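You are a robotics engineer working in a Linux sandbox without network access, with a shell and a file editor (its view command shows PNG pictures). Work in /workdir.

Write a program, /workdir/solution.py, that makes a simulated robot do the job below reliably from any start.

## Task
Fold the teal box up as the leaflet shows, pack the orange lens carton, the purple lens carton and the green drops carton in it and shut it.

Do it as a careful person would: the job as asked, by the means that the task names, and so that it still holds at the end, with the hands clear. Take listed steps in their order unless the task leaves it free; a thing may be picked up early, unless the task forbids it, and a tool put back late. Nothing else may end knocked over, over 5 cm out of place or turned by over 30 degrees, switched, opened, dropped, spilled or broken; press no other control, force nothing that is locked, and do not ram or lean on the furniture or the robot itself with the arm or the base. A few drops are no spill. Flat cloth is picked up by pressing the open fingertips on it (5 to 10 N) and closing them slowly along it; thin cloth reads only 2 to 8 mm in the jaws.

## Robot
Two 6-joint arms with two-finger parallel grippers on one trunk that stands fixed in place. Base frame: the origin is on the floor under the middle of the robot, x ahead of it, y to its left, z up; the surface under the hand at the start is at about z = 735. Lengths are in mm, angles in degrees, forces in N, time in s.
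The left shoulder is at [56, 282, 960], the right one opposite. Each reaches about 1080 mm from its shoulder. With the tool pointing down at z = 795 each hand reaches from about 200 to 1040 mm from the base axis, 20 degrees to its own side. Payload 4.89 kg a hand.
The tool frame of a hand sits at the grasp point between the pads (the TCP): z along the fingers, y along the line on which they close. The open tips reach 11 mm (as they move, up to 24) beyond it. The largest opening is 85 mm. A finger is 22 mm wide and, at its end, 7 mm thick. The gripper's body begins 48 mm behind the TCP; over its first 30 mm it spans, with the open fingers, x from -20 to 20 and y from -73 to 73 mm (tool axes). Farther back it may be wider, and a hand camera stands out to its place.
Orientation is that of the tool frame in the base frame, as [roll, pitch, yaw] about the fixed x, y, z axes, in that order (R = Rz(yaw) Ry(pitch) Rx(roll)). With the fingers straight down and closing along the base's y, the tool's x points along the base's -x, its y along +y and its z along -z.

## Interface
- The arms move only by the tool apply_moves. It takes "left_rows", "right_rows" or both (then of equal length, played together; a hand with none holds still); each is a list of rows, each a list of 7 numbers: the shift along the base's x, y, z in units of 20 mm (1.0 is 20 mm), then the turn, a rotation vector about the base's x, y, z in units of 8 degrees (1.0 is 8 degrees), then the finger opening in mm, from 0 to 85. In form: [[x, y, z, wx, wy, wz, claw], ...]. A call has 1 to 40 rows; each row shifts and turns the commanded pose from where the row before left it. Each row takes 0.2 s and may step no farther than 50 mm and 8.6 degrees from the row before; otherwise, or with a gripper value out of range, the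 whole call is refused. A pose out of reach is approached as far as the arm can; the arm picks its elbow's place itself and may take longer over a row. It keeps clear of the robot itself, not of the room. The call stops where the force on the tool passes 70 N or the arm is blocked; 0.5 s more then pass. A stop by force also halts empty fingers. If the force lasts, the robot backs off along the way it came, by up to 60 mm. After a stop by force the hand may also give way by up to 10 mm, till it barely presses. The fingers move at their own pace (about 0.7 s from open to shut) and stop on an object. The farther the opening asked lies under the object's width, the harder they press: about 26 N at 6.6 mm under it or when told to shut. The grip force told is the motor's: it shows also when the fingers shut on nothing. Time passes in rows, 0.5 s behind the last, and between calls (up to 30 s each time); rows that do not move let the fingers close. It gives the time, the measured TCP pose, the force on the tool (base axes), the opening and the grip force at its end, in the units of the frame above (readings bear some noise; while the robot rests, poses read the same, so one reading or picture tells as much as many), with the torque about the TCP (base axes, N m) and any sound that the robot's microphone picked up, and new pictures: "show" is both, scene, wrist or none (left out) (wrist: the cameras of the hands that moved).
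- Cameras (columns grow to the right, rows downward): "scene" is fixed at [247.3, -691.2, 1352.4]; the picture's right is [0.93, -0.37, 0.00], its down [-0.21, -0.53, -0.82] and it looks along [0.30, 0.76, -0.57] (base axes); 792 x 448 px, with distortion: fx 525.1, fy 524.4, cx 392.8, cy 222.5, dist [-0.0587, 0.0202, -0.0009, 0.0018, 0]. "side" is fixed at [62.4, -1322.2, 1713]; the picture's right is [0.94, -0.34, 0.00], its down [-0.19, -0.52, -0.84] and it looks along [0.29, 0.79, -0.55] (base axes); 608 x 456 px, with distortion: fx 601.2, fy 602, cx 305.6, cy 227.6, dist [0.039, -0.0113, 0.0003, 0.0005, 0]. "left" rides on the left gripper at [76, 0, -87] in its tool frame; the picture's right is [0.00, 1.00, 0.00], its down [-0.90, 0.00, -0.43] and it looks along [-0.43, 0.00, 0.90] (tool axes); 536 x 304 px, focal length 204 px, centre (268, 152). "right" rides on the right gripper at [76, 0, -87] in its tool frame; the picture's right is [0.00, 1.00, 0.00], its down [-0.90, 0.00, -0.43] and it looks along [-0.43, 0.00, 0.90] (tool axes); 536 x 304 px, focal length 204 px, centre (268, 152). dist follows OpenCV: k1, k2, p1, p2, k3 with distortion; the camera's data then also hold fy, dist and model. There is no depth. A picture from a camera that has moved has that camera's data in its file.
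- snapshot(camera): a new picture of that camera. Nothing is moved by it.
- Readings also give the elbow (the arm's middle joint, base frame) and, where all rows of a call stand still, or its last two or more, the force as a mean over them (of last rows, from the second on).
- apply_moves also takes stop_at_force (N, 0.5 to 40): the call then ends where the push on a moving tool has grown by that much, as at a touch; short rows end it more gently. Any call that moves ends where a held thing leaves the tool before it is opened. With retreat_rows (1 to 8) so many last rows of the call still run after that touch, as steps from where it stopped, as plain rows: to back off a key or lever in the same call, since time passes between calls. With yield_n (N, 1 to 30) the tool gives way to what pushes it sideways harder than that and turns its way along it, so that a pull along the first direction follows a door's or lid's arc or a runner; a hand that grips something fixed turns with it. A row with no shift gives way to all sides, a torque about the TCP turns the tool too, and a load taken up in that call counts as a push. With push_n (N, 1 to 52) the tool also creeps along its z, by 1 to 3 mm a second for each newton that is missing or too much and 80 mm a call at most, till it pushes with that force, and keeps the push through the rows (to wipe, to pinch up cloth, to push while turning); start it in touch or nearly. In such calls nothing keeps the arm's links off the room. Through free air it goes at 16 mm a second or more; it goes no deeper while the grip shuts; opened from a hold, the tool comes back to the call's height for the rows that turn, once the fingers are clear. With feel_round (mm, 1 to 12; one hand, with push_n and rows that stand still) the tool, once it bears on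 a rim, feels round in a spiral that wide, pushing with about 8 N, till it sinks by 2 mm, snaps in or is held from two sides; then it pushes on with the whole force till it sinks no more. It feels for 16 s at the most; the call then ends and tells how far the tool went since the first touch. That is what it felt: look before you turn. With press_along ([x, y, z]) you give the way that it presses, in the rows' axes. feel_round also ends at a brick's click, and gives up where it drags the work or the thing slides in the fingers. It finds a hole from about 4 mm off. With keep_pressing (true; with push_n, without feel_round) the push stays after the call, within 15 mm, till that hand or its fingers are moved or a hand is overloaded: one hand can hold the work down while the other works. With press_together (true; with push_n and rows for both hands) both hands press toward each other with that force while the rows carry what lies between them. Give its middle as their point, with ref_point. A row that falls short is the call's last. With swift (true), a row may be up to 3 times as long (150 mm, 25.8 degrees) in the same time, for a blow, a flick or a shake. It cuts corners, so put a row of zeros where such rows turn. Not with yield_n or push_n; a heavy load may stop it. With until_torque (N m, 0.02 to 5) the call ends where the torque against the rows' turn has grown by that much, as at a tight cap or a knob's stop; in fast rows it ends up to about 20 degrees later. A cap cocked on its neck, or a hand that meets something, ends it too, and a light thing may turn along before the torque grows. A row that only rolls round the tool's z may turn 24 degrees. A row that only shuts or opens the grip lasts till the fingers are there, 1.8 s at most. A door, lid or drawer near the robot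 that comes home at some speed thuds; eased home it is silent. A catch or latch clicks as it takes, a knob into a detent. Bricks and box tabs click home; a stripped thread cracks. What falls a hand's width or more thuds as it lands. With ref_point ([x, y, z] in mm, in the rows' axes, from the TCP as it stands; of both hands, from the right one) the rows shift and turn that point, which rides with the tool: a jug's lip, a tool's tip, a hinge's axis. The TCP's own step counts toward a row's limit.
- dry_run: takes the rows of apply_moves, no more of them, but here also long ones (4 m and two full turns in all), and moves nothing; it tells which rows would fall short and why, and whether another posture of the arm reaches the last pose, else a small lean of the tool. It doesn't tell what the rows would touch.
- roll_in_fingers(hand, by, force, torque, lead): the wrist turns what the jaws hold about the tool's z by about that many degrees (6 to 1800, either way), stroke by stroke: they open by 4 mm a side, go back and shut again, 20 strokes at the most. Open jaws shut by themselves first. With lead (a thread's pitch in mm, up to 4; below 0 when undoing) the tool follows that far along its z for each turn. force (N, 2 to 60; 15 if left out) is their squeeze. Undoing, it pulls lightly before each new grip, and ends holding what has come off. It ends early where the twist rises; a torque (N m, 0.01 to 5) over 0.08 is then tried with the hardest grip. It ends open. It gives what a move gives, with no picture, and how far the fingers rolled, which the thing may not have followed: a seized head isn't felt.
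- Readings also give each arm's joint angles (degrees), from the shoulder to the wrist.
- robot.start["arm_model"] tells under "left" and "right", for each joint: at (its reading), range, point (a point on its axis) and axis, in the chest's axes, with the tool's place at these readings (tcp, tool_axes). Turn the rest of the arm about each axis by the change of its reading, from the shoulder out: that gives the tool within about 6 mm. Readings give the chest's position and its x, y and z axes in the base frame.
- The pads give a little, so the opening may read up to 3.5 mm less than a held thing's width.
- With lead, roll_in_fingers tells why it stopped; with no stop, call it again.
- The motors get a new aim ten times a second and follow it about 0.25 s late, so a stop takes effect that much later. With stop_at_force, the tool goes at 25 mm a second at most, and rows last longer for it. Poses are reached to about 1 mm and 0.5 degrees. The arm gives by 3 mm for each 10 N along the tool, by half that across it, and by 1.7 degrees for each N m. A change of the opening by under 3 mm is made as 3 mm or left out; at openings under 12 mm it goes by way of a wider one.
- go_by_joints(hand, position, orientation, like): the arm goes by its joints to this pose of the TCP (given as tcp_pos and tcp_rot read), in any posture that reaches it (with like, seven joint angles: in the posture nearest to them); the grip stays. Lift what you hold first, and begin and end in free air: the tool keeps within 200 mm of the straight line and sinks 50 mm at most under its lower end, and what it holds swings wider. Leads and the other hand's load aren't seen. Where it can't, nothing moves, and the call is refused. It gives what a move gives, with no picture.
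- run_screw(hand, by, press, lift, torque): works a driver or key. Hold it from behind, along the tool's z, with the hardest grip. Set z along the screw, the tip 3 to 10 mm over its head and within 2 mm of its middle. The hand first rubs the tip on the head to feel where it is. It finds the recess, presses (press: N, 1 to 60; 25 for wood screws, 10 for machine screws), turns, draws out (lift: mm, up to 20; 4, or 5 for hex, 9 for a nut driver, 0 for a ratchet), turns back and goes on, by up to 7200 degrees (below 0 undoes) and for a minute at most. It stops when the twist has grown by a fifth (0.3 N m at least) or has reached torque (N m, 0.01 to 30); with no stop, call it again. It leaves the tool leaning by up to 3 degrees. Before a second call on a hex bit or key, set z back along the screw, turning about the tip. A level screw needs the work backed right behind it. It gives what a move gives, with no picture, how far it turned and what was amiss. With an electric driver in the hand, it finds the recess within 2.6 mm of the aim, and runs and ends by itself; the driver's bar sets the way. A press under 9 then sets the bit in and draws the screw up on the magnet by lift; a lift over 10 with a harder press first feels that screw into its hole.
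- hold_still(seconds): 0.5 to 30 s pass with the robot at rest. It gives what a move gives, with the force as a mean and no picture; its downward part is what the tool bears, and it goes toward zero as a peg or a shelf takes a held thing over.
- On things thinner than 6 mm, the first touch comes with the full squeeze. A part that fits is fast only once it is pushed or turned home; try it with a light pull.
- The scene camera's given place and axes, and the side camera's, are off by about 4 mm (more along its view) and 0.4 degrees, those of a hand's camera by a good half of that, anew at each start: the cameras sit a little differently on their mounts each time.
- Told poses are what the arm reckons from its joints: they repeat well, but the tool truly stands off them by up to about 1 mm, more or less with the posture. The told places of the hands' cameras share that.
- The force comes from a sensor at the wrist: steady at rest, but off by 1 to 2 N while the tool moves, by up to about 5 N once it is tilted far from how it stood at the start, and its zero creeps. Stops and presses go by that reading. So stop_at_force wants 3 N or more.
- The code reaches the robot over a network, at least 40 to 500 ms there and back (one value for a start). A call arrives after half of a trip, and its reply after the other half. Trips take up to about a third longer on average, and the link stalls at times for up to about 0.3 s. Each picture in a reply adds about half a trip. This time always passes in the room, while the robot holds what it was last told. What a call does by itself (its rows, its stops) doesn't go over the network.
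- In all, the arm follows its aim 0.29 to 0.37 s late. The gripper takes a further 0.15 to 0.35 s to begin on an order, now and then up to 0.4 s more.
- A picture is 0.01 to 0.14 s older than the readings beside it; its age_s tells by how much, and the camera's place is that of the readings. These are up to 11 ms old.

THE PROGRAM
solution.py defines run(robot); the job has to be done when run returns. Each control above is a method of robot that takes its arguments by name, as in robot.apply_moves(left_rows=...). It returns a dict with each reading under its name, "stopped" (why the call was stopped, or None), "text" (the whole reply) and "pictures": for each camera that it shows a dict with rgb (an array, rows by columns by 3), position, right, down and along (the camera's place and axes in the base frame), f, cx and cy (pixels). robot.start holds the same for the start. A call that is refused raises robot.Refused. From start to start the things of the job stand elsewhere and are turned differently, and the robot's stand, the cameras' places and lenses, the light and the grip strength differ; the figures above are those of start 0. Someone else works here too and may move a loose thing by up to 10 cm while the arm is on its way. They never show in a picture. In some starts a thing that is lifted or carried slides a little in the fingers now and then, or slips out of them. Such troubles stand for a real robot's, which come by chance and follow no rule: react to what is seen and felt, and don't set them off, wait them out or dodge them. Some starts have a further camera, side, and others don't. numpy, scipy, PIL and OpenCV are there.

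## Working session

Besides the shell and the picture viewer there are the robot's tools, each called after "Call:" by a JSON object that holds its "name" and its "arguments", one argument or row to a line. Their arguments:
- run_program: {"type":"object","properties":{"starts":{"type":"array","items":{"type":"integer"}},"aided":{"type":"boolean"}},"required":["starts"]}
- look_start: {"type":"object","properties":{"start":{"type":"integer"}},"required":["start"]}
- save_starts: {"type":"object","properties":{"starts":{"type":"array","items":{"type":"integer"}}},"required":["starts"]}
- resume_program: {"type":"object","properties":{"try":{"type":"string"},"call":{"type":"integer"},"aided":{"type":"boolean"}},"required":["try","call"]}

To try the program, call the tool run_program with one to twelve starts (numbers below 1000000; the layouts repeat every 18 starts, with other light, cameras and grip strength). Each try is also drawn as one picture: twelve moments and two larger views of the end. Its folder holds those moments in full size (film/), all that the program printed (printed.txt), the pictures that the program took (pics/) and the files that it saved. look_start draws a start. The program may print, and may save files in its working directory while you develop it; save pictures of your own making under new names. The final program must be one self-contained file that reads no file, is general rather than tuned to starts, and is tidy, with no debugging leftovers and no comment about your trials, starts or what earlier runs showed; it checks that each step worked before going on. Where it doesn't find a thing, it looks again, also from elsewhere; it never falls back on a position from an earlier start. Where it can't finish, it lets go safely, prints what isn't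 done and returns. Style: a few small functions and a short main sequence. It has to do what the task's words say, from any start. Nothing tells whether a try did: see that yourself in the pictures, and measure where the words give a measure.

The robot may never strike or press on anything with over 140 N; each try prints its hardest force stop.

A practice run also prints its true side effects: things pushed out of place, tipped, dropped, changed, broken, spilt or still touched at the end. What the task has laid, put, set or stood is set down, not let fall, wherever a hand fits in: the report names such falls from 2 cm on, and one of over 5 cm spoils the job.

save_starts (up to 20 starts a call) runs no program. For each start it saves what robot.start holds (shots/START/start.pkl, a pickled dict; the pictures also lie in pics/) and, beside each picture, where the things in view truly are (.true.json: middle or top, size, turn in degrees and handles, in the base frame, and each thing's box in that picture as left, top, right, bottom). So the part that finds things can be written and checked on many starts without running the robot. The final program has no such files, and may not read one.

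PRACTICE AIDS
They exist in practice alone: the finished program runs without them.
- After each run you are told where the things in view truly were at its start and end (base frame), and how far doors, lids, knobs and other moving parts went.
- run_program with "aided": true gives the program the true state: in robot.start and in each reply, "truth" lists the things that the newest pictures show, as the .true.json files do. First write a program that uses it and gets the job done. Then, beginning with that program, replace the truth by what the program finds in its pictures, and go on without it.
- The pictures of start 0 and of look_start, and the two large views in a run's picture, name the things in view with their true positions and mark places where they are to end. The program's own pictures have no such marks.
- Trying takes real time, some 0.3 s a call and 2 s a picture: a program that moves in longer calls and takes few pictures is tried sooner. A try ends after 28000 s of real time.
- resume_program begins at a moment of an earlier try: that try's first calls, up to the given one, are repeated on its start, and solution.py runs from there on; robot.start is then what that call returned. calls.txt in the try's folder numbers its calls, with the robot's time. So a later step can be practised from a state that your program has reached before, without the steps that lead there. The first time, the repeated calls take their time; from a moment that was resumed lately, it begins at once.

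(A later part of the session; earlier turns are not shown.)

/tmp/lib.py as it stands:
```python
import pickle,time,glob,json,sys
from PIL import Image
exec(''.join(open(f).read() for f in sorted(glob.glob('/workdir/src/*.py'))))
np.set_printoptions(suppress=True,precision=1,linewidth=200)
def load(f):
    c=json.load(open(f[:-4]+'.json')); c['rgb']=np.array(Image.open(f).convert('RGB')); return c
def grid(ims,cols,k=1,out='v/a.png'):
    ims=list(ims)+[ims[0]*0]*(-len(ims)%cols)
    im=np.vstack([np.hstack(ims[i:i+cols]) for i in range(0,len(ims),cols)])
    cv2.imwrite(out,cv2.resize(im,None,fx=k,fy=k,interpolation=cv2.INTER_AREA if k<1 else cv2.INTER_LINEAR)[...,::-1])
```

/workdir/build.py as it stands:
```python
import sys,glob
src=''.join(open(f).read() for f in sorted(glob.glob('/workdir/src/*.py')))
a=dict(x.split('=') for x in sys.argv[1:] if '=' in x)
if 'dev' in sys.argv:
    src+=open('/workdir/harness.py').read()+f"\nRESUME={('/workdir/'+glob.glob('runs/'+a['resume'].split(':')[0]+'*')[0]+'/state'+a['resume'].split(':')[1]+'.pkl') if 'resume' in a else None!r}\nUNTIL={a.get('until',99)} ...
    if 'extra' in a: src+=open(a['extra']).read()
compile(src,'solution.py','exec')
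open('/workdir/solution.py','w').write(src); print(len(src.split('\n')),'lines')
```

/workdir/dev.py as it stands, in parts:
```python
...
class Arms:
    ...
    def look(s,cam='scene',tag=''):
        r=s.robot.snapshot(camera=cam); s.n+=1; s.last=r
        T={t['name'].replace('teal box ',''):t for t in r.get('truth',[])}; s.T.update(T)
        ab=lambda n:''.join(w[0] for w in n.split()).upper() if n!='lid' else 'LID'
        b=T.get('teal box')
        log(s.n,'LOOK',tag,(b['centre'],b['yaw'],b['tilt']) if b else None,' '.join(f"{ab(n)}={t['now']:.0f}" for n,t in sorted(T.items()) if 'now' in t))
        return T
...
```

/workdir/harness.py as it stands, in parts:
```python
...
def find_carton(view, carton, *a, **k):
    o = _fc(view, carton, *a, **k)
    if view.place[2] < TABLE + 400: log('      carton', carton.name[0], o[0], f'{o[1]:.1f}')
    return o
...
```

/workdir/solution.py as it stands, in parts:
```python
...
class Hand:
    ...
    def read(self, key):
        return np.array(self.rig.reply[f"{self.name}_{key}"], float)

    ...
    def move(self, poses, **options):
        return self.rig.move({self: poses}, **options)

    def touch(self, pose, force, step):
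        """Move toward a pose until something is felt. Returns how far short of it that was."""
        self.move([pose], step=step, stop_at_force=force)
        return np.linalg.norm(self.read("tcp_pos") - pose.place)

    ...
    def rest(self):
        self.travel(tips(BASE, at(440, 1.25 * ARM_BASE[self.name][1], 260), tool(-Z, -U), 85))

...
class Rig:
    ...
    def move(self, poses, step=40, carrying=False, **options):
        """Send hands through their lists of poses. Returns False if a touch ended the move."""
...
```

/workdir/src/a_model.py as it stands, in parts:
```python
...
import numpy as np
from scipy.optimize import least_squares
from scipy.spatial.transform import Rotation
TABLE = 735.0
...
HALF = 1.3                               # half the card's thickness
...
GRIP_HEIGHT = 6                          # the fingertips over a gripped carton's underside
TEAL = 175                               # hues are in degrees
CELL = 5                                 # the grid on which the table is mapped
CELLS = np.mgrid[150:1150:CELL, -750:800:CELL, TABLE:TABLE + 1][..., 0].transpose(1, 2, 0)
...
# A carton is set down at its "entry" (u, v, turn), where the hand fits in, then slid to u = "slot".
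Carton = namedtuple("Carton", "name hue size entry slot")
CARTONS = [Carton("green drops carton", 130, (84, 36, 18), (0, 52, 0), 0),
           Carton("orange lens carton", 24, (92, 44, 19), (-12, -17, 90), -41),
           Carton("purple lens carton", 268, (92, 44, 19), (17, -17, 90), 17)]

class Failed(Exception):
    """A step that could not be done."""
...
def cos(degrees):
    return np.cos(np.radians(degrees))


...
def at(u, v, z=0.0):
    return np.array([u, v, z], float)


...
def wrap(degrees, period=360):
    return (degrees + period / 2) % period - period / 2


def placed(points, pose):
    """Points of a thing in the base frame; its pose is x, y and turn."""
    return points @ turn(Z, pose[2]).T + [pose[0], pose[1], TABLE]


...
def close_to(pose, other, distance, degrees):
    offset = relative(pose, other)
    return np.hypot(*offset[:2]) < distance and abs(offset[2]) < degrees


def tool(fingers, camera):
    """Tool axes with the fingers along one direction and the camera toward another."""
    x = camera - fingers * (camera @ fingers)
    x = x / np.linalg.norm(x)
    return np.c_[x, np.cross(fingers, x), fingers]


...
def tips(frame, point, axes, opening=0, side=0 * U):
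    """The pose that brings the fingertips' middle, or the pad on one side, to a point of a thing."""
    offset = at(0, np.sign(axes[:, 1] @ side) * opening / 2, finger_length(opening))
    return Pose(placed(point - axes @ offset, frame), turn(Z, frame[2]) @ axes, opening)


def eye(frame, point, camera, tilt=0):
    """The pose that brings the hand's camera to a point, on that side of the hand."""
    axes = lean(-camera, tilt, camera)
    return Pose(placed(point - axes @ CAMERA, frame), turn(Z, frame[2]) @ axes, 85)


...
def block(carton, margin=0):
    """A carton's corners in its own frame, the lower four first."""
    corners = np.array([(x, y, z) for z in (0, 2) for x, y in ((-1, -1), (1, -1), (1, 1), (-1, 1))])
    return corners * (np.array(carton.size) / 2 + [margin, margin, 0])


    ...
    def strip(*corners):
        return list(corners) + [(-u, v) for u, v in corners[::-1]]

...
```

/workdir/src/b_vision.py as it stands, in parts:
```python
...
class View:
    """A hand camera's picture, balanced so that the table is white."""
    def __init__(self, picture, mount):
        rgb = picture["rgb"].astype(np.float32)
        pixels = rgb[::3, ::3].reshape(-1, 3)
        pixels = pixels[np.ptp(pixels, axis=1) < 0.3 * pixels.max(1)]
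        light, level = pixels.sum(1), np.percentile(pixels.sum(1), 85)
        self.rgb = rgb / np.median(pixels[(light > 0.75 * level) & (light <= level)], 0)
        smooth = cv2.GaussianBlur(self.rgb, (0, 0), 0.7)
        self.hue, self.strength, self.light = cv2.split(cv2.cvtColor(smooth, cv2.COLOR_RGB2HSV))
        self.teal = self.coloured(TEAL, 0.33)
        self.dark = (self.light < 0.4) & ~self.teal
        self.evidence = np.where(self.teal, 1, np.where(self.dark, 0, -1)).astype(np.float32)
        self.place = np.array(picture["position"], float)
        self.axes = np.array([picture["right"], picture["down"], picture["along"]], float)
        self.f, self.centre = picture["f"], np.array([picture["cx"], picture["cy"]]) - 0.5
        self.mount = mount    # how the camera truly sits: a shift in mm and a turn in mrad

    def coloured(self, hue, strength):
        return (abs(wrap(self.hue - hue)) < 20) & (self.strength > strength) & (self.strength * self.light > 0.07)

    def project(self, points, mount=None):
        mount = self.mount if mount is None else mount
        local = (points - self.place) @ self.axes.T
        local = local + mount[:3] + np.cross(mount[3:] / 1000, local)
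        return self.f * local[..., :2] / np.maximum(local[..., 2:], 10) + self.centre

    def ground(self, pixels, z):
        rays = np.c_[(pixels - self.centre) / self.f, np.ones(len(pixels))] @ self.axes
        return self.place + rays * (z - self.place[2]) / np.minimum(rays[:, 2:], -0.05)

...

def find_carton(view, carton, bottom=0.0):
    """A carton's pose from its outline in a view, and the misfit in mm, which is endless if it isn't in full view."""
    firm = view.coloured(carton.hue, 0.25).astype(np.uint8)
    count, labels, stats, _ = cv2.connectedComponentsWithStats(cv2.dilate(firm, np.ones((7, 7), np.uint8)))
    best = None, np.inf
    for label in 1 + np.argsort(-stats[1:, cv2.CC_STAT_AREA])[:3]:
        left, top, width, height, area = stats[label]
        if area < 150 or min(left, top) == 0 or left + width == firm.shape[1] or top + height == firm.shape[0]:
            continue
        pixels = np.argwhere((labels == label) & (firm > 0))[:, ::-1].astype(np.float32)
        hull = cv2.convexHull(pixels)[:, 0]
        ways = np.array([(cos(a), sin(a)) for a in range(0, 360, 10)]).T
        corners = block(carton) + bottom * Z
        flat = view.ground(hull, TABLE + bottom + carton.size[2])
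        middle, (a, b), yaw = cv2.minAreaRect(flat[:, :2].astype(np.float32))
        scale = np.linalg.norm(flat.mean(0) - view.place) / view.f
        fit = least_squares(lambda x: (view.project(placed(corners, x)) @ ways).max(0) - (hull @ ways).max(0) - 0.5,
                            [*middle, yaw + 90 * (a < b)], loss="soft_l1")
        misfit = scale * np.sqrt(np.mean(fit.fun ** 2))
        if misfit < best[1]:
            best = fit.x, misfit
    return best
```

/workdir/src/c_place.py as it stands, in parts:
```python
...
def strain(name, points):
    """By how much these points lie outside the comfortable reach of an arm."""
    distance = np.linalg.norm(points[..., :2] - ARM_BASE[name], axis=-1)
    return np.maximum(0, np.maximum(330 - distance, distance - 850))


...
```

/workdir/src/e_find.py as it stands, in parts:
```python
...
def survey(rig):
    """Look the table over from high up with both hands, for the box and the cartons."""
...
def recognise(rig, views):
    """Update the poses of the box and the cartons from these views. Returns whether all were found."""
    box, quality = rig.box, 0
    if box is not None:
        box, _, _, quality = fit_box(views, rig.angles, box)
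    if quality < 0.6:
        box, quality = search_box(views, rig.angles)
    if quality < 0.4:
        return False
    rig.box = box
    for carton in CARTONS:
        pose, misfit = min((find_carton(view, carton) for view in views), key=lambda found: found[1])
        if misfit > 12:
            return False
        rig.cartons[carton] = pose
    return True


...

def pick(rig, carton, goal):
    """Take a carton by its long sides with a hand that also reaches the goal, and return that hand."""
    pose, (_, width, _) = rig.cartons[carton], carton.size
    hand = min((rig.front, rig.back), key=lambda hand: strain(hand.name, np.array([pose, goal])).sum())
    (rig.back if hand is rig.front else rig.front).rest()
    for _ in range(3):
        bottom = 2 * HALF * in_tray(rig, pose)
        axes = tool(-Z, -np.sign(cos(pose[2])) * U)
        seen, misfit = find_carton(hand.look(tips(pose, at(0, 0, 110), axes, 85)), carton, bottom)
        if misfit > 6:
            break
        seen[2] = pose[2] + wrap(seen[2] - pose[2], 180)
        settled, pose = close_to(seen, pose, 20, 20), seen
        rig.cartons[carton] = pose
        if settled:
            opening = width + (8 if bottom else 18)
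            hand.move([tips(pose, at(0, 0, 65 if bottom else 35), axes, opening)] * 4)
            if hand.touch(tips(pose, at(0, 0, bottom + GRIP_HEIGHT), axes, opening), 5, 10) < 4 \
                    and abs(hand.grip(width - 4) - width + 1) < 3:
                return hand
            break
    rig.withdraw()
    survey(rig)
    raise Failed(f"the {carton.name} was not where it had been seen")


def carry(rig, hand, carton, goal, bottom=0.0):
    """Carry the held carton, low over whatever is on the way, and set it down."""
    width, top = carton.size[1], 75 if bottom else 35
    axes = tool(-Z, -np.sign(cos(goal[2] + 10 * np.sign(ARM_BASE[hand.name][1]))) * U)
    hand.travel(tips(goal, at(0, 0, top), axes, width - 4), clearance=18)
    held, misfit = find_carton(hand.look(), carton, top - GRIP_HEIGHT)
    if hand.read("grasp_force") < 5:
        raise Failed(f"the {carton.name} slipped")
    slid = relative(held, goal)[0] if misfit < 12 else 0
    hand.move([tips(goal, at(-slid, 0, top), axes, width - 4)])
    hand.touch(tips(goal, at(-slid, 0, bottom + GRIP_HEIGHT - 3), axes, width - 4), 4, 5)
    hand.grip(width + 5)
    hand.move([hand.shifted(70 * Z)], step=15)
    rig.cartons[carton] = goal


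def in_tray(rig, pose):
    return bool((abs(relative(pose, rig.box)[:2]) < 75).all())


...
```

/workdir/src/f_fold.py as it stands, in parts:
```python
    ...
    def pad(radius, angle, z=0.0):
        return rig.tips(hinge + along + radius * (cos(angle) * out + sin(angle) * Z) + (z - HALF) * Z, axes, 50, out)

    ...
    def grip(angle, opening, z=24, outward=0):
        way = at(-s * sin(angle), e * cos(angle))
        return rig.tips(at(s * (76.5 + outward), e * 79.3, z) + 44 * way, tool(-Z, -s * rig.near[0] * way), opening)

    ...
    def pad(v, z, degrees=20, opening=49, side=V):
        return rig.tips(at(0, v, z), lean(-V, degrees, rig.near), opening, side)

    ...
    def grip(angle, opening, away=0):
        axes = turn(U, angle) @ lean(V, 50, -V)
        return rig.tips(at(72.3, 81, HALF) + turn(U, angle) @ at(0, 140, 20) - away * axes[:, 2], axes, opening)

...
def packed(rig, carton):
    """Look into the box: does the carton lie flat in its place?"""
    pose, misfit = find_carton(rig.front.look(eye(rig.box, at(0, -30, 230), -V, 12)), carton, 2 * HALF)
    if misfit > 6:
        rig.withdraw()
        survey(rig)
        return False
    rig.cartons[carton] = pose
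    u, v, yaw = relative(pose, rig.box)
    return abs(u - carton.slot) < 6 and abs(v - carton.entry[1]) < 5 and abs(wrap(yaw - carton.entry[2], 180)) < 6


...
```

View /workdir/v/a.png

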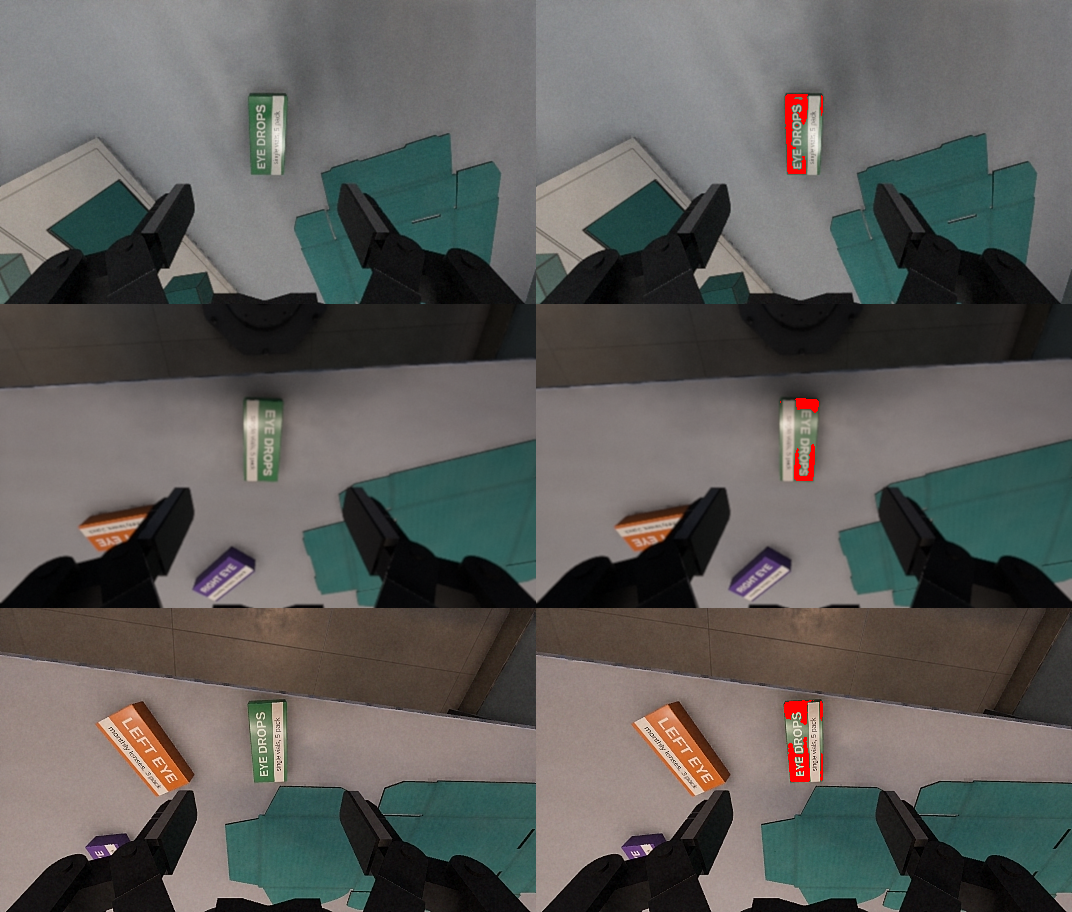

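```bash
cd /workdir; cat > /tmp/t4.py <<'E'
exec(open('/tmp/lib.py').read())
ims=[]
for f,c,pose in ((sorted(glob.glob('runs/035_start17/pics/01*_*.png'))[0],0,(599,-75,-170)),(sorted(glob.glob('runs/035_start17/pics/01*_*.png'))[0],1,(625,-198,32)),('runs/035_start4/pics/012_right.png',2,(516,-77,136))):
    p=load(f); v=View(p,np.zeros(6)); c=CARTONS[c]
    P=np.mgrid[40:-40:-.2,-60:60:.2,0:1][...,0].transpose(1,2,0)[...,[1,0,2]]+c.size[2]*Z
    px=v.project(placed(P,pose)).astype(np.float32)
    im=cv2.remap(p['rgb'],px[...,0],px[...,1],cv2.INTER_CUBIC)
    cv2.rectangle(im,(int(300-c.size[0]*2.5),int(200-c.size[1]*2.5)),(int(300+c.size[0]*2.5),int(200+c.size[1]*2.5)),(255,0,0))
    for y in range(0,400,25): cv2.line(im,(0,y),(12,y),(255,255,0))
    ims.append(im)
grid(ims,3,.9)
E
python3 /tmp/t4.py
```

```text
(no output)
```

View /workdir/v/a.png

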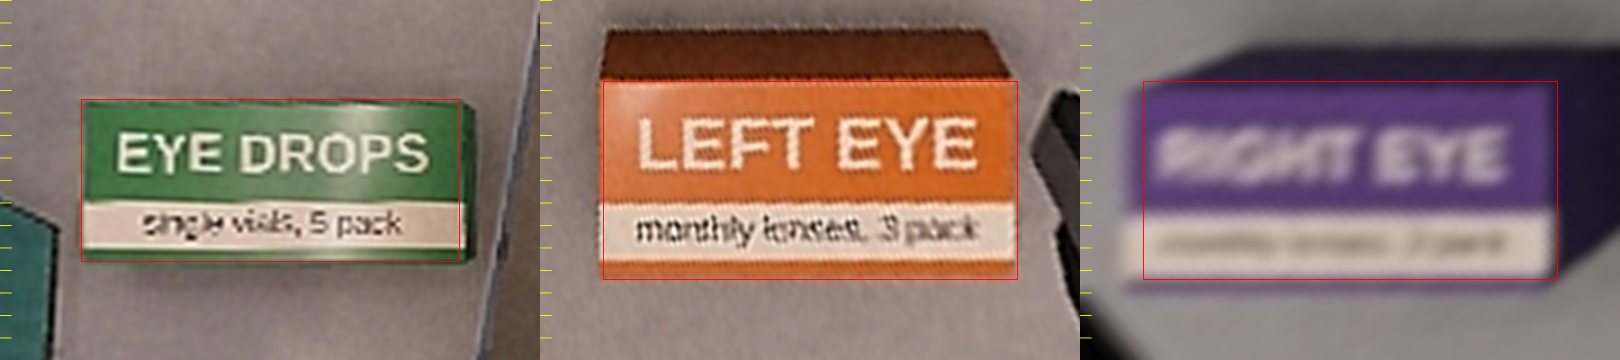

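```bash
cd /workdir; cat >> /tmp/lib.py <<'E'
E
cat > /tmp/ed.py <<'E'
def sub(f,a,b,n=1):
    f='/workdir/src/'+f; s=open(f).read(); assert s.count(a)==n,(f,a,s.count(a)); open(f,'w').write(s.replace(a,b))
def fn(f,name,new):
    "replace a top-level function"
    import re
    f='/workdir/src/'+f; s=open(f).read(); a=s.index('def '+name+'(')
    m=re.search(r'\n\n\n(?=\S)',s[a:]); b=a+m.start()+1 if m else len(s)
    open(f,'w').write(s[:a]+new.strip('\n')+'\n'+s[b:])
E
python3 - <<'E'
exec(open('/tmp/ed.py').read())
fn('b_vision.py','find_carton','''
def find_carton(view, carton, bottom=0.0):
    """A carton's pose in a view, and how well its coloured faces and its label match there, from 0 to 1."""
    shown = np.clip(view.chroma / carton.chroma - 0.5, 0, 1) * (abs(wrap(view.hue - carton.hue)) < 22)
    shown = np.pad(cv2.morphologyEx(shown.astype(np.float32), cv2.MORPH_CLOSE, np.ones((3, 3))), MARGIN)
    unhidden = np.pad(~view.dark, MARGIN) | (shown > 0.5)
    corners = block(carton) + bottom * Z
    label = corners[4:] * [1, 0.3, 1] - 0.27 * carton.size[1] * V

    def match(pose, window):
        drawn = np.zeros(4 * np.array(shown[window].shape), np.uint8)
        for points, value in ((corners, 255), (label, 0)):
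            pixels = 4 * (view.project(placed(points, pose)) + MARGIN + 0.5 - [window[1].start, window[0].start]) - 0.5
            cv2.fillConvexPoly(drawn, cv2.convexHull(np.rint(16 * pixels).astype(np.int32)), value, shift=4)
        drawn = cv2.resize(drawn, shown[window].shape[::-1], interpolation=cv2.INTER_AREA) / 255
        visible = (drawn * unhidden[window]).sum()
        return 2 * (drawn * shown[window]).sum() / (visible + shown[window].sum()), visible / (drawn.sum() + 1)

    _, blobs, stats, _ = cv2.connectedComponentsWithStats(cv2.dilate(np.uint8(shown > 0.5), np.ones((9, 9))))
    best = None, 0.0
    for blob in 1 + np.argsort(-stats[1:, cv2.CC_STAT_AREA])[:3]:
        left, top, width, height, area = stats[blob]
        if 400 < area < 40000:
            window = np.s_[max(0, top - 30):top + height + 30, max(0, left - 30):left + width + 30]
            pixels = np.argwhere((blobs == blob) & (shown > 0.5))[:, ::-1] - MARGIN
            middle, (a, b), yaw = cv2.minAreaRect(np.float32(view.ground(pixels, TABLE + corners[4, 2])[:, :2]))
            for flip in (0, 180):
                pose = np.array([*middle, yaw + 90 * (a < b) + flip])
                for size in (6, 2):
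                    pose = minimize(lambda x: -match(x, window)[0], pose, method="Nelder-Mead", options=dict(
                        initial_simplex=pose + size * np.eye(4, 3), xatol=0.2, fatol=0.001)).x
                best = max(best, (pose, np.prod(match(pose, window))), key=lambda found: found[1])
    return best
''')
sub('b_vision.py','''        self.hue, self.strength, self.light = cv2.split(cv2.cvtColor(smooth, cv2.COLOR_RGB2HSV))
        self.teal = self.coloured(TEAL, 0.33)
        self.dark = (self.light < 0.4) & ~self.teal
''','''        self.hue, strength, light = cv2.split(cv2.cvtColor(smooth, cv2.COLOR_RGB2HSV))
        self.chroma = strength * light
        self.teal = (abs(wrap(self.hue - TEAL)) < 20) & (strength > 0.33) & (self.chroma > 0.07)
        self.dark = (light < 0.4) & ~self.teal
''')
sub('b_vision.py','''    def coloured(self, hue, strength):
        return (abs(wrap(self.hue - hue)) < 20) & (self.strength > strength) & (self.strength * self.light > 0.07)

''','')
sub('a_model.py','"name hue size entry slot"','"name hue chroma size entry slot"')
sub('a_model.py','130, (84','130, 0.1, (84');sub('a_model.py','24, (92','24, 0.35, (92');sub('a_model.py','268, (92','268, 0.1, (92')
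sub('a_model.py','import least_squares','import least_squares, minimize')
sub('a_model.py','CELL = 5 ','MARGIN = 30                              # pixels added round a picture\nCELL = 5 ')
E
cat > /tmp/t5.py <<'E'
exec(open('/tmp/lib.py').read())
for s in (0,1,3,4,5,7,11,12,17):
    S=pickle.load(open(f'runs/033_start{s}/data.pkl','rb'))
    T={t['name']:t for x in S for t in x[3]['truth']}
    vs=[View(p,np.zeros(6)) for tag,c,p,r in S if tag in('near','far')]
    out='';t=time.time()
    for c in CARTONS:
        tr=np.r_[T[c.name]['centre'][:2],T[c.name]['yaw']]
        r=[find_carton(v,c) for v in vs]
        b=max(r,key=lambda x:x[1]); out+=f' {c.name[0]} {wrap(b[0]-tr,360)} '+','.join(f"{100*x[1]:.0f}{'!' if x[0] is not None and np.hypot(*(x[0]-tr)[:2])>15 else ''}" for x in r)
    print(s,out,round(time.time()-t,1))
for s,tr in ((2,(498,-134,-110)),(4,(313,-8,-5)),(17,(599,-75,-170))):
    for f in sorted(glob.glob(f'runs/035_start{s}/pics/*_right.png')):
        v=View(load(f),np.zeros(6))
        if v.place[2]<1000: r=find_carton(v,CARTONS[0]); print(s,f[-13:],r[0] is not None and wrap(r[0]-tr),round(r[1],2))
E
python3 /tmp/t5.py
```

```text
0  g [-1.1 -5.7 -0.6] 64,87,89,90 o [ 0.4 -8.2 -0.2] 89,91,0,0 p [-0.7 -9.5 -1. ] 91,92,0,0 1.7
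1  g [ 1.6 -1.8 -0.2] 91,86,93,57 o [ 3.2 -1.6 -0.4] 86,86,89,88 p [ 1.2 -2.3 -0.5] 92,90,0,0 2.9
3  g [-2.   0.6  0.5] 93,68,37!,32! o [-1.  -0.1 -0.1] 90,57!,40,0 p [-3.4 -3.8 -0.1] 92,93,78,78 2.2
4  g [ 0.6  1.4 -0.6] 86,87,23!,12! o [-0.2  0.6  0.6] 85,87,0,0 p [ 0.8 -0.1  0.2] 90,92,37,48 1.1
5  g [-2.   2.4  0.1] 90,91,19!,35! o [ 3.   0.1 -0.1] 89,72,61,0 p [ 2.2  0.5 -0.4] 92,91,0,0 2.3
7  g [2.7 2.2 0.5] 89,85,87,77 o [ 1.5  1.9 -0.5] 90,88,0,0 p [0.9 1.9 0.4] 93,93,0,0 2.7
11  g [-3.7 -1.4 -0.3] 89,91,49!,54! o [-0.7  0.9  0.7] 91,89,0,0 p [-3.7 -2.5  0.7] 92,89,90,94 3.0
12  g [ 2.7  0.6 -0.2] 91,94,92,95 o [-5.   1.3  1.5] 79,72,0,0 p [0.3 1.6 0.5] 92,93,0,0 2.7
17  g [ 1.6 -3.6 -0.4] 37,80,92,84 o [-1.3  1.   0.1] 85,87,89,89 p [-1.3 -0.3 -1. ] 92,0,91,94 2.9
2 012_right.png [69.6 17.7 -0.7] 0.86
2 019_right.png [-1.3  3.5  0.7] 0.78
2 037_right.png [ 0.6 -0.1 -0.2] 0.79
2 066_right.png [ 0.7  0.1 -0.2] 0.8
2 094_right.png [0.7 0.  0.2] 0.78
2 121_right.png [ 0.6 -0.5  0.1] 0.81
4 012_right.png [ 0.7  0.2 -0.8] 0.71
4 041_right.png [ 0.6  0.1 -0.9] 0.72
4 070_right.png [-0.8  0.3 -0.3] 0.7
4 098_right.png [ 0.7  0.4 -1. ] 0.67
4 125_right.png [ 1.   0.1 -0.3] 0.69
```

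```bash
cd /workdir; python3 - <<'E'
exec(open('/tmp/ed.py').read())
sub('a_model.py','130, 0.1, (84','130, 0.075, (84')
sub('e_find.py','''        pose, misfit = min((find_carton(view, carton) for view in views), key=lambda found: found[1])
        if misfit > 12:''','''        pose, match = max((find_carton(view, carton) for view in views), key=lambda found: found[1])
        if match < 0.65:''')
fn('e_find.py','pick','''
def pick(rig, carton, goal):
    """Take a carton by its long sides with a hand that also reaches the goal, and return that hand."""
    for _ in range(5):
        pose, width = rig.cartons[carton], carton.size[1]
        hand, idle = sorted((rig.front, rig.back), key=lambda hand: strain(hand.name, np.array([pose, goal])).sum())
        bottom, axes = 2 * HALF * in_tray(rig, pose), tool(-Z, -np.sign(cos(pose[2])) * U)
        idle.rest()
        seen, match = find_carton(hand.look(tips(pose, at(0, 0, 110), axes, 85)), carton, bottom)
        if match < 0.55:
            survey(rig)
            continue
        rig.cartons[carton] = seen = np.r_[seen[:2], pose[2] + wrap(seen[2] - pose[2], 180)]
        if not close_to(seen, pose, 25, 25):
            continue
        opening = width + (8 if bottom else 18)
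        hand.move([tips(seen, at(0, 0, 65 if bottom else 35), axes, opening)] * 3)
        if hand.touch(tips(seen, at(0, 0, bottom + GRIP_HEIGHT), axes, opening), 5, 10) < 4:
            if abs(hand.grip(width - 4) - width) < 4 and hand.read("grasp_force") > 5:
                return hand
            hand.grip(opening)
    raise Failed(f"the {carton.name} could not be gripped")
''')
sub('e_find.py',"held, misfit = find_carton","held, match = find_carton")
sub('e_find.py',"if misfit < 12 else 0","if match > 0.55 else 0")
sub('f_fold.py',"pose, misfit = find_carton","pose, match = find_carton")
sub('f_fold.py',"if misfit > 6:","if match < 0.55:")
s=open('harness.py').read().replace("f'{o[1]:.1f}')","f'{o[1]:.2f}')"); open('harness.py','w').write(s)
E
python3 /tmp/t5.py | cut -c1-150 | tail -17; python3 build.py dev until=3; python3 mock.py
```

```text
4  g [ 0.5  1.7 -1. ] 90,90,31!,17! o [-0.2  0.6  0.6] 85,87,0,0 p [ 0.8 -0.1  0.2] 90,92,37,48 2.7
5  g [-2.   2.3  0.2] 89,92,21!,31! o [ 3.   0.1 -0.1] 89,72,61,0 p [ 2.2  0.5 -0.4] 92,91,0,0 3.2
7  g [2.1 2.2 0.4] 89,85,88,78 o [ 1.5  1.9 -0.5] 90,88,0,0 p [0.9 1.9 0.4] 93,93,0,0 2.7
11  g [-3.3 -1.4 -0.6] 91,91,45!,54! o [-0.7  0.9  0.7] 91,89,0,0 p [-3.7 -2.5  0.7] 92,89,90,94 3.0
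12  g [ 2.4  1.1 -0.3] 92,94,92,96 o [-5.   1.3  1.5] 79,72,0,0 p [0.3 1.6 0.5] 92,93,0,0 2.2
17  g [ 1.6 -3.5 -0.5] 41,63,93,86 o [-1.3  1.   0.1] 85,87,89,89 p [-1.3 -0.3 -1. ] 92,0,91,94 3.0
2 012_right.png [69.3 17.1 -0.8] 0.86
2 019_right.png [-1.1  3.  -0.3] 0.79
2 037_right.png [ 0.5 -0.1 -0.1] 0.8
2 066_right.png [ 0.6 -0.  -0.1] 0.82
2 094_right.png [ 0.6  0.1 -0.3] 0.79
2 121_right.png [ 0.6 -0.5  0.1] 0.81
4 012_right.png [ 1.3  0.  -0.1] 0.71
4 041_right.png [ 0.9 -0.  -0.5] 0.71
4 070_right.png [-1.2  0.3 -0.2] 0.7
4 098_right.png [ 1.1 -0.1 -1.2] 0.67
4 125_right.png [ 1.3 -0.1  0. ] 0.69
1083 lines
done
t 805.0999999999992
```

Call:
{"name": "run_program", "arguments": {
  "starts": [2,17],
  "aided": true
}}

```text
start 2: the program ran to its end; ended at 462 s after 191 calls; force stops 3, the hardest at 70 N; side effects: parcel is still touched; picture: runs/036_start2/film.png
truly, at the start (base frame, mm): teal box middle [452.0, 145.0, 736.0], turned 1.0 degrees; orange lens carton middle [559.0, -322.0, 744.0], turned 42.0 degrees; teal box inside top [452.0, 146.0, 738.0], turned 1.0 degrees; purple lens carton middle [389.0, -286.0, 744.0], turned -69.0 degrees; green drops carton middle [567.0, -116.0, 744.0], turned -111.0 degrees; teal box right side middle [556.0, 146.0, 736.0], turned to -0.0 degrees (shut 90.0, open 0.0); teal box right back ear middle [554.0, 253.0, 736.0], turned to 0.0 degrees (shut 90.0, open 0.0); teal box back wall middle [451.0, 253.0, 736.0], turned to -0.0 degrees (shut 90.0, open 0.0); teal box right front ear middle [557.0, 38.0, 736.0], turned to -0.0 degrees (shut 90.0, open 0.0); teal box right lid wing middle [543.0, 360.0, 736.0], turned to 0.0 degrees (shut 90.0, open 0.0); box leaflet middle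 [813.0, 43.0, 868.0], turned -85.0 degrees; teal box front wall middle [454.0, 36.0, 736.0], turned to -0.0 degrees (shut 90.0, open 0.0); teal box lid middle [450.0, 356.0, 736.0], turned to 0.0 degrees (shut 90.0, open 0.0); teal box wall top middle [454.0, 6.0, 736.0], turned to -0.0 degrees (shut 90.0, open 0.0); teal box left side middle [349.0, 144.0, 736.0], turned to -0.0 degrees (shut 90.0, open 0.0); teal box left back ear middle [348.0, 251.0, 736.0], turned to 0.0 degrees (shut 90.0, open 0.0)
truly, at the end (base frame, mm): teal box middle [468.0, -21.0, 736.0], turned 0.0 degrees; orange lens carton middle [545.0, -391.0, 744.0], turned 90.0 degrees; teal box inside top [468.0, -19.0, 738.0], turned 0.0 degrees; purple lens carton middle [401.0, -396.0, 744.0], turned 90.0 degrees; green drops carton middle [735.0, -270.0, 744.0], turned -90.0 degrees; teal box right side middle [547.0, -20.0, 763.0], turned to 84.8 degrees (shut 90.0, open 0.0); teal box back wall middle [467.0, 88.0, 736.0], turned to 0.3 degrees (shut 90.0, open 0.0); teal box right back ear middle [550.0, 87.0, 762.0], turned to -8.1 degrees (shut 90.0, open 0.0); teal box left side middle [388.0, -21.0, 763.0], turned to 83.4 degrees (shut 90.0, open 0.0); teal box front wall middle [468.0, -129.0, 737.0], turned to 0.0 degrees (shut 90.0, open 0.0); teal box right front ear middle [551.0, -127.0, 763.0], turned to -8.1 degrees (shut 90.0, open 0.0); teal box left back ear middle [386.0, 87.0, 763.0], turned to -2.2 degrees (shut 90.0, open 0.0); teal box left front ear middle [388.0, -128.0, 763.0], turned to -2.3 degrees (shut 90.0, open 0.0); teal box wall top middle [468.0, -159.0, 737.0], turned to -0.0 degrees (shut 90.0, open 0.0); teal box inner wall middle [469.0, -188.0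, 737.0], turned to -0.0 degrees (shut 90.0, open 0.0); teal box lid middle [467.0, 191.0, 737.0], turned to -0.3 degrees (shut 90.0, open 0.0)
truly, parts that move: teal box right side turns from 90 (shut) to 0 (open) degrees: -0 at the start, -0 to 144.4 on the way, 84.8 at the end; teal box right back ear turns from 90 (shut) to 0 (open) degrees: 0 at the start, -22.2 to 0.3 on the way, -8.1 at the end; teal box back wall turns from 90 (shut) to 0 (open) degrees: -0 at the start, -0 to 0.3 on the way, 0.3 at the end; teal box right front ear turns from 90 (shut) to 0 (open) degrees: -0 at the start, -22.2 to -0 on the way, -8.1 at the end; teal box right lid wing turns from 90 (shut) to 0 (open) degrees: 0 at the start, 0 to 0.8 on the way, 0.8 at the end; teal box front wall turns from 90 (shut) to 0 (open) degrees: -0 at the start, -0 to -0 on the way, 0 at the end; teal box lid turns from 90 (shut) to 0 (open) degrees: 0 at the start, -0.3 to 0 on the way, -0.3 at the end; teal box wall top turns from 90 (shut) to 0 (open) degrees: -0 at the start, -0 to -0 on the way, -0 at the end
Could not make room for the box: stopped in row 8 (left hand): the force on the tool passed its limit at 70 N (the readings are from after the stop); the comman
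Could not make room for the box: stopped in row 10 (left hand): the force on the tool passed its limit at 70 N (the readings are from after the stop); the comma
Could not make room for the box: stopped in row 7 (left hand): the force on the tool passed its limit at 70 N (the readings are from after the stop); the comman

start 17: the program ran to its end; ended at 358 s after 137 calls; force stops 0; side effects: parcel is still touched; picture: runs/036_start17/film.png
truly, at the start (base frame, mm): teal box middle [743.0, 220.0, 736.0], turned -174.0 degrees; orange lens carton middle [625.0, -198.0, 744.0], turned 32.0 degrees; teal box inside top [743.0, 218.0, 738.0], turned -174.0 degrees; purple lens carton middle [807.0, -258.0, 744.0], turned -165.0 degrees; green drops carton middle [599.0, -75.0, 744.0], turned -170.0 degrees; teal box right side middle [641.0, 209.0, 736.0], turned to -0.0 degrees (shut 90.0, open 0.0); teal box right back ear middle [652.0, 102.0, 736.0], turned to 0.0 degrees (shut 90.0, open 0.0); teal box right front ear middle [629.0, 316.0, 736.0], turned to -0.0 degrees (shut 90.0, open 0.0); teal box lid flap middle [776.0, -88.0, 736.0], turned to 0.0 degrees (shut 90.0, open 0.0); teal box back wall middle [755.0, 112.0, 736.0], turned to -0.0 degrees (shut 90.0, open 0.0); teal box right lid wing middle [674.0, -3.0, 736.0], turned to 0.0 degrees (shut 90.0, open 0.0); teal box front wall middle [732.0, 328.0, 736.0], turned to -0.0 degrees (shut 90.0, open 0.0); teal box wall top middle [729.0, 358.0, 736.0], turned to -0.0 degrees (shut 90.0, open 0.0); teal box inner wall middle [726.0, 387.0, 736.0], turned to -0.0 degrees (shut 90.0, open 0.0); teal box lid middle [765.0, 10.0, 736.0], turned to 0.0 degrees (shut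 90.0, open 0.0); teal box left side middle [846.0, 231.0, 736.0], turned to -0.0 degrees (shut 90.0, open 0.0)
truly, at the end (base frame, mm): teal box middle [698.0, 76.0, 736.0], turned -180.0 degrees; orange lens carton middle [765.0, 535.0, 744.0], turned -89.0 degrees; teal box inside top [698.0, 75.0, 738.0], turned -180.0 degrees; purple lens carton middle [780.0, -425.0, 744.0], turned -91.0 degrees; green drops carton middle [645.0, 515.0, 744.0], turned 90.0 degrees; teal box right side middle [619.0, 76.0, 763.0], turned to 84.2 degrees (shut 90.0, open 0.0); teal box back wall middle [699.0, -32.0, 736.0], turned to 0.2 degrees (shut 90.0, open 0.0); teal box right back ear middle [617.0, -31.0, 762.0], turned to -6.0 degrees (shut 90.0, open 0.0); teal box left side middle [778.0, 77.0, 763.0], turned to 83.7 degrees (shut 90.0, open 0.0); teal box front wall middle [698.0, 185.0, 737.0], turned to 0.0 degrees (shut 90.0, open 0.0); teal box right front ear middle [616.0, 183.0, 763.0], turned to -6.0 degrees (shut 90.0, open 0.0); teal box left back ear middle [780.0, -31.0, 763.0], turned to -2.5 degrees (shut 90.0, open 0.0); teal box wall top middle [698.0, 214.0, 737.0], turned to -0.0 degrees (shut 90.0, open 0.0); teal box left front ear middle [779.0, 184.0, 763.0], turned to -2.6 degrees (shut 90.0, open 0.0); teal box inner wall middle [698.0, 244.0, 737.0], turned to -0.0 degrees (shut 90.0, open 0.0); teal box lid middle [699.0, -135.0, 737.0], turned to -0.2 degrees (shut 90.0, open 0.0)
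truly, parts that move: teal box right side turns from 90 (shut) to 0 (open) degrees: -0 at the start, -0 to 143.2 on the way, 84.2 at the end; teal box right back ear turns from 90 (shut) to 0 (open) degrees: 0 at the start, -19.3 to 0.2 on the way, -6 at the end; teal box right front ear turns from 90 (shut) to 0 (open) degrees: -0 at the start, -19.4 to -0 on the way, -6 at the end; teal box lid flap turns from 90 (shut) to 0 (open) degrees: 0 at the start, 0 to 0.3 on the way, 0.3 at the end; teal box back wall turns from 90 (shut) to 0 (open) degrees: -0 at the start, -0 to 0.2 on the way, 0.2 at the end; teal box right lid wing turns from 90 (shut) to 0 (open) degrees: 0 at the start, 0 to 0.5 on the way, 0.5 at the end; teal box front wall turns from 90 (shut) to 0 (open) degrees: -0 at the start, -0 to 0.1 on the way, 0 at the end; teal box wall top turns from 90 (shut) to 0 (open) degrees: -0 at the start, -0 to -0 on the way, -0 at the end
```

```bash
cd /workdir; grep -n "###" -B9 runs/036_start2/log.txt | cut -c1-230 | head -32; echo ...; sed -n '/===== 1/,$p' runs/036_start2/log.txt | cut -c1-175
```

```text
66-51 t112 travel<rest:489 r[ -16.9 -667.8  258.9] F[0.2 0.7 0.3] g84.8 e1.1 
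67-52 t116 travel<rest:489 l[ -7.8 381.8 259.5] F[ 0.4  0.4 -0.5] g85.2 e1.2 
68-53 t121 travel<pin:618 r[ -0.6 -30.8  69.9] F[-1.2  0.4  0.2] g0.0/28 e0.9 
69-54 t125 touch<pin:619 r[  0.1 -30.    3.8] F[-0.7  0.9  2.9] g0.0/28 e7.2 TOUCH
70-55 t127 press<pin:621 r[  0.2 -30.1   3.1] F[-3.1 -0.3 11.9] g0.0/28 e0.8 
71-56 t129 travel<pin:618 l[ -0.3 214.9  70.4] F[ 0.7 -0.  -0.1] g0.0/28 e0.6 
72-57 t133 touch<pin:619 l[ -0.7 215.4   4.3] F[1.4 0.1 1.8] g0.0/28 e7.7 TOUCH
73-58 t135 press<pin:621 l[ -0.4 215.5   3.4] F[-3.   1.4 12.2] g0.0/28 e1.0 
74-59 t137 drag:634 l[  4.2 159.8   4. ] F[ 0.7 -0.8  3.2] g0.0 e117.0 | r[  4.3 -84.9   4.3] F[-0.7  0.9  0.9] g0.0/29 e117.6 stopped in row 8 (left hand): the force on the tool passed its limit at 70 N (the readings are from aft
75:### Could not make room for the box: stopped in row 8 (left hand): the force on the tool passed its limit at 70 N (the readings are from after the stop); the commanded pose is now the measured one
--
93-75 t171 travel<rest:489 r[ -21.4 -626.7  259.6] F[0.3 0.4 0.1] g85.2 e0.5 
94-76 t174 travel<rest:489 l[-14.5 423.2 259.5] F[ 0.9  0.3 -0.2] g85.2 e0.6 
95-77 t179 travel<pin:618 r[ -0.5 -30.   70.3] F[-0.6  0.8  0.7] g0.0/27 e0.6 
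96-78 t183 touch<pin:619 r[  0.5 -29.3   4.2] F[0.4 1.3 2.3] g0.0/27 e7.7 TOUCH
97-79 t185 press<pin:621 r[  0.5 -29.4   3.5] F[-2.3  0.9 10.8] g0.0/27 e0.7 
98-80 t188 travel<pin:618 l[  0.3 214.6  70.3] F[ 0.9  0.9 -0.4] g0.0/28 e0.7 
99-81 t191 touch<pin:619 l[  0.4 215.2   4.3] F[1.4 0.8 0.6] g0.0/28 e7.7 TOUCH
100-82 t193 press<pin:621 l[  0.5 215.3   3.2] F[-0.9 -0.7 12.2] g0.0/28 e1.1 
101-83 t195 drag:634 l[  3.3 138.5   4.1] F[-0.4 -2.8  4.9] g0.0 e55.2 | r[   1.5 -105.4    4.3] F[-0.3  1.8  1.5] g0.0/28 e55.6 stopped in row 10 (left hand): the force on the tool passed its limit at 70 N (the readings are from 
102:### Could not make room for the box: stopped in row 10 (left hand): the force on the tool passed its limit at 70 N (the readings are from after the stop); the commanded pose is now the measured one
--
120-99 t230 travel<rest:489 r[ -27.7 -565.7  259.4] F[0.3 0.9 0.5] g84.8 e0.5 
121-100 t233 travel<rest:489 l[-20.3 484.9 259.9] F[-0.2 -1.   0. ] g85.2 e0.7 
122-101 t238 travel<pin:618 r[ -0.5 -29.9  69.3] F[-0.8  1.1  0.1] g0.0/26 e0.8 
123-102 t241 touch<pin:619 r[  0.2 -29.7   4. ] F[0.1 1.9 1.9] g0.0/26 e7.4 TOUCH
124-103 t243 press<pin:621 r[ -0.  -29.4   3.2] F[-2.2  0.6 11.2] g0.0/26 e0.8 
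125-104 t246 travel<pin:618 l[  0.  214.5  70.1] F[0.2 0.8 0.1] g0.0/28 e0.6 
126-105 t250 touch<pin:619 l[  0.4 215.5   4.1] F[0.9 1.2 1.4] g0.0/28 e7.5 TOUCH
127-106 t252 press<pin:621 l[  0.1 215.4   3.3] F[-1.3  0.5 12. ] g0.0/28 e0.9 
128-107 t254 drag:634 l[ -1.3 165.    4.5] F[ 0.6 -0.4  1. ] g0.0 e20.2 | r[ -2.6 -81.4   4. ] F[-0.8  1.9  2.1] g0.0/26 e18.9 stopped in row 7 (left hand): the force on the tool passed its limit at 70 N (the readings are from aft
129:### Could not make room for the box: stopped in row 7 (left hand): the force on the tool passed its limit at 70 N (the readings are from after the stop); the commanded pose is now the measured one
...
===== 1 fold up one side state 154
155 t371 travel<secure:720 r[  -0.1 -103.6  153. ] F[-0.4  0.3  0.3] g85.2 e0.6 
156 t375 travel<pin:618 l[-29.8   0.4  69.8] F[ 1.2 -0.4 -0.7] g0.0/26 e0.5 
157 t379 touch<pin:619 l[-29.3  -0.1   5.9] F[ 1.1 -1.2 -0.5] g0.0/27 e9.3 TOUCH
158 t380 press<pin:621 l[-29.5   0.2   5.1] F[-5.1  0.4 37.9] g0.0/26 e1.1 
159 t382 travel<locate:593 r[  -1.1 -104.7  152.9] F[-0.5  0.3  0.5] g85.2 e1.4 
160 SNAP right [465.0, -20.0, 736.0] 0.0  o[545, -391, 744]90 p[401, -396, 744]90 g[735, -270, 744]-90
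      fit_box [464.8 -19.7  -0.1] q0.99  1.5s
161 t386 travel<lift_edge:742 r[112.4 -14.5   8.9] F[-0.6  0.2  1.2] g50.3 e1.0 
162 t389 touch<lift_edge:743 r[112.5 -14.6   2.7] F[0.1 0.5 0.8] g50.3 e5.5 TOUCH
163 t390 lift_edge:745 r[103.4 -14.7   2.7] F[8.1 0.9 0.8] g51.7/5 e3.3 
164 t393 lift_edge:748 r[101.3 -14.8  16. ] F[ 9.8  0.6 -1. ] g51.7/5 e3.1 
165 t396 lift_edge:749 r[ 58.5 -14.9  53.5] F[ 5.1  0.1 10.7] g51.7/4 e4.1 
166 t398 fold_over:763 r[ 45.6 -15.2  41.4] F[ 3.4 -0.2  4.4] g50.8 e2.8 
167 t401 fold_over:765 r[ 40.9 -14.7  31.7] F[5.7 2.8 4.8] g14.8 e2.0 
168 t410 press<fold_over:767 r[ 37.4 -15.1  27.9] F[8.6 1.9 6.3] g15.1/4 e6.7 
169 t412 fold_over:771 r[ 57.2 -14.4  37. ] F[0.4 1.4 1.9] g13.9 e10.3 
170 t413 fold_over:772 r[ 69.1 -14.8 106.5] F[0.1 1.5 0.9] g13.9 e10.8 
171 t415 travel<locate:593 r[  -0.1 -104.4  152.1] F[-0.   0.3  0.6] g84.8 e0.5 
172 SNAP right [465.0, -20.0, 736.0] 0.0 RBE=-8 RFE=-8 RS=85 o[545, -391, 744]90 p[401, -396, 744]90 g[735, -270, 744]-90
      fit_box [464.8 -19.4  -0.1] q0.88 ('side', 1)=86.6 1.5s
===== 2 fold up the other side state 172
173 t418 travel<secure:720 r[  -0.1 -104.1  152.4] F[0.1 0.6 0.5] g84.8 e0.1 
174 t420 lift_off<pin:618 l[-30.1   0.2  20.3] F[ 1.4 -0.8 -1.2] g0.0/26 e15.6 
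175 t422 travel<pin:618 l[30.3  0.  70.2] F[ 0.4 -1.4 -0.4] g0.0/26 e0.3 
176 t425 touch<pin:619 l[30.1 -0.1  5.9] F[ 2.  -0.1  0.2] g0.0/27 e9.3 TOUCH
177 t427 press<pin:621 l[30.  -0.2  5.2] F[-7.4 -0.6 39.6] g0.0/26 e1.0 
178 t429 travel<locate:593 r[  -0.6 -103.5  152.3] F[-0.3  0.3  0.3] g84.8 e0.8 
179 SNAP right [465.0, -20.0, 736.0] 0.0 RBE=-8 RFE=-8 RS=85 o[545, -391, 744]90 p[401, -396, 744]90 g[735, -270, 744]-90
      fit_box [464.4 -19.9  -0.1] q0.87  1.0s
180 t433 travel<lift_edge:742 r[-112.3  -14.9    7.9] F[0.2 0.6 0.7] g50.0 e0.5 
181 t435 touch<lift_edge:743 r[-112.3  -14.7    3.1] F[0.3 0.3 0.8] g50.0 e5.9 TOUCH
182 t436 lift_edge:745 r[-102.2  -14.8    2.9] F[-8.8  0.1  0.4] g51.2/4 e2.1 
183 t439 lift_edge:748 r[-99.5 -15.2  14.9] F[-8.1  1.7 -1.8] g51.2/5 e2.3 
184 t442 lift_edge:749 r[-55.6 -14.8  53.4] F[-5.2 -0.3 12.4] g51.2/4 e3.5 
185 t443 fold_over:763 r[-46.6 -15.1  40.5] F[-3.  -0.   3.1] g50.3 e3.5 
186 t447 fold_over:765 r[-40.6 -14.6  31.1] F[-4.4  2.2  5.5] g13.9 e2.6 
187 t456 press<fold_over:767 r[-37.1 -14.7  28. ] F[-6.8  2.5  8.7] g14.5/3 e6.7 
188 t458 fold_over:771 r[-58.3 -15.   37.5] F[-1.6  1.5  2.2] g13.9 e9.3 
189 t460 fold_over:772 r[-70.1 -15.4 107.8] F[-0.5  1.6  0.5] g13.6 e9.2 
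190 t462 travel<locate:593 r[  -0.5 -103.7  152.5] F[-0.8  0.8  0.2] g84.8 e0.6 
191 SNAP right [468.0, -21.0, 736.0] 0.0 LBE=-2 LFE=-2 LS=83 RBE=-8 RFE=-8 RS=85 o[545, -391, 744]90 p[401, -396, 744]90 g[735, -270, 744]-90
      fit_box [467.2 -19.8   0.2] q0.83 ('side', -1)=84.6 0.9s
===== end 191
```

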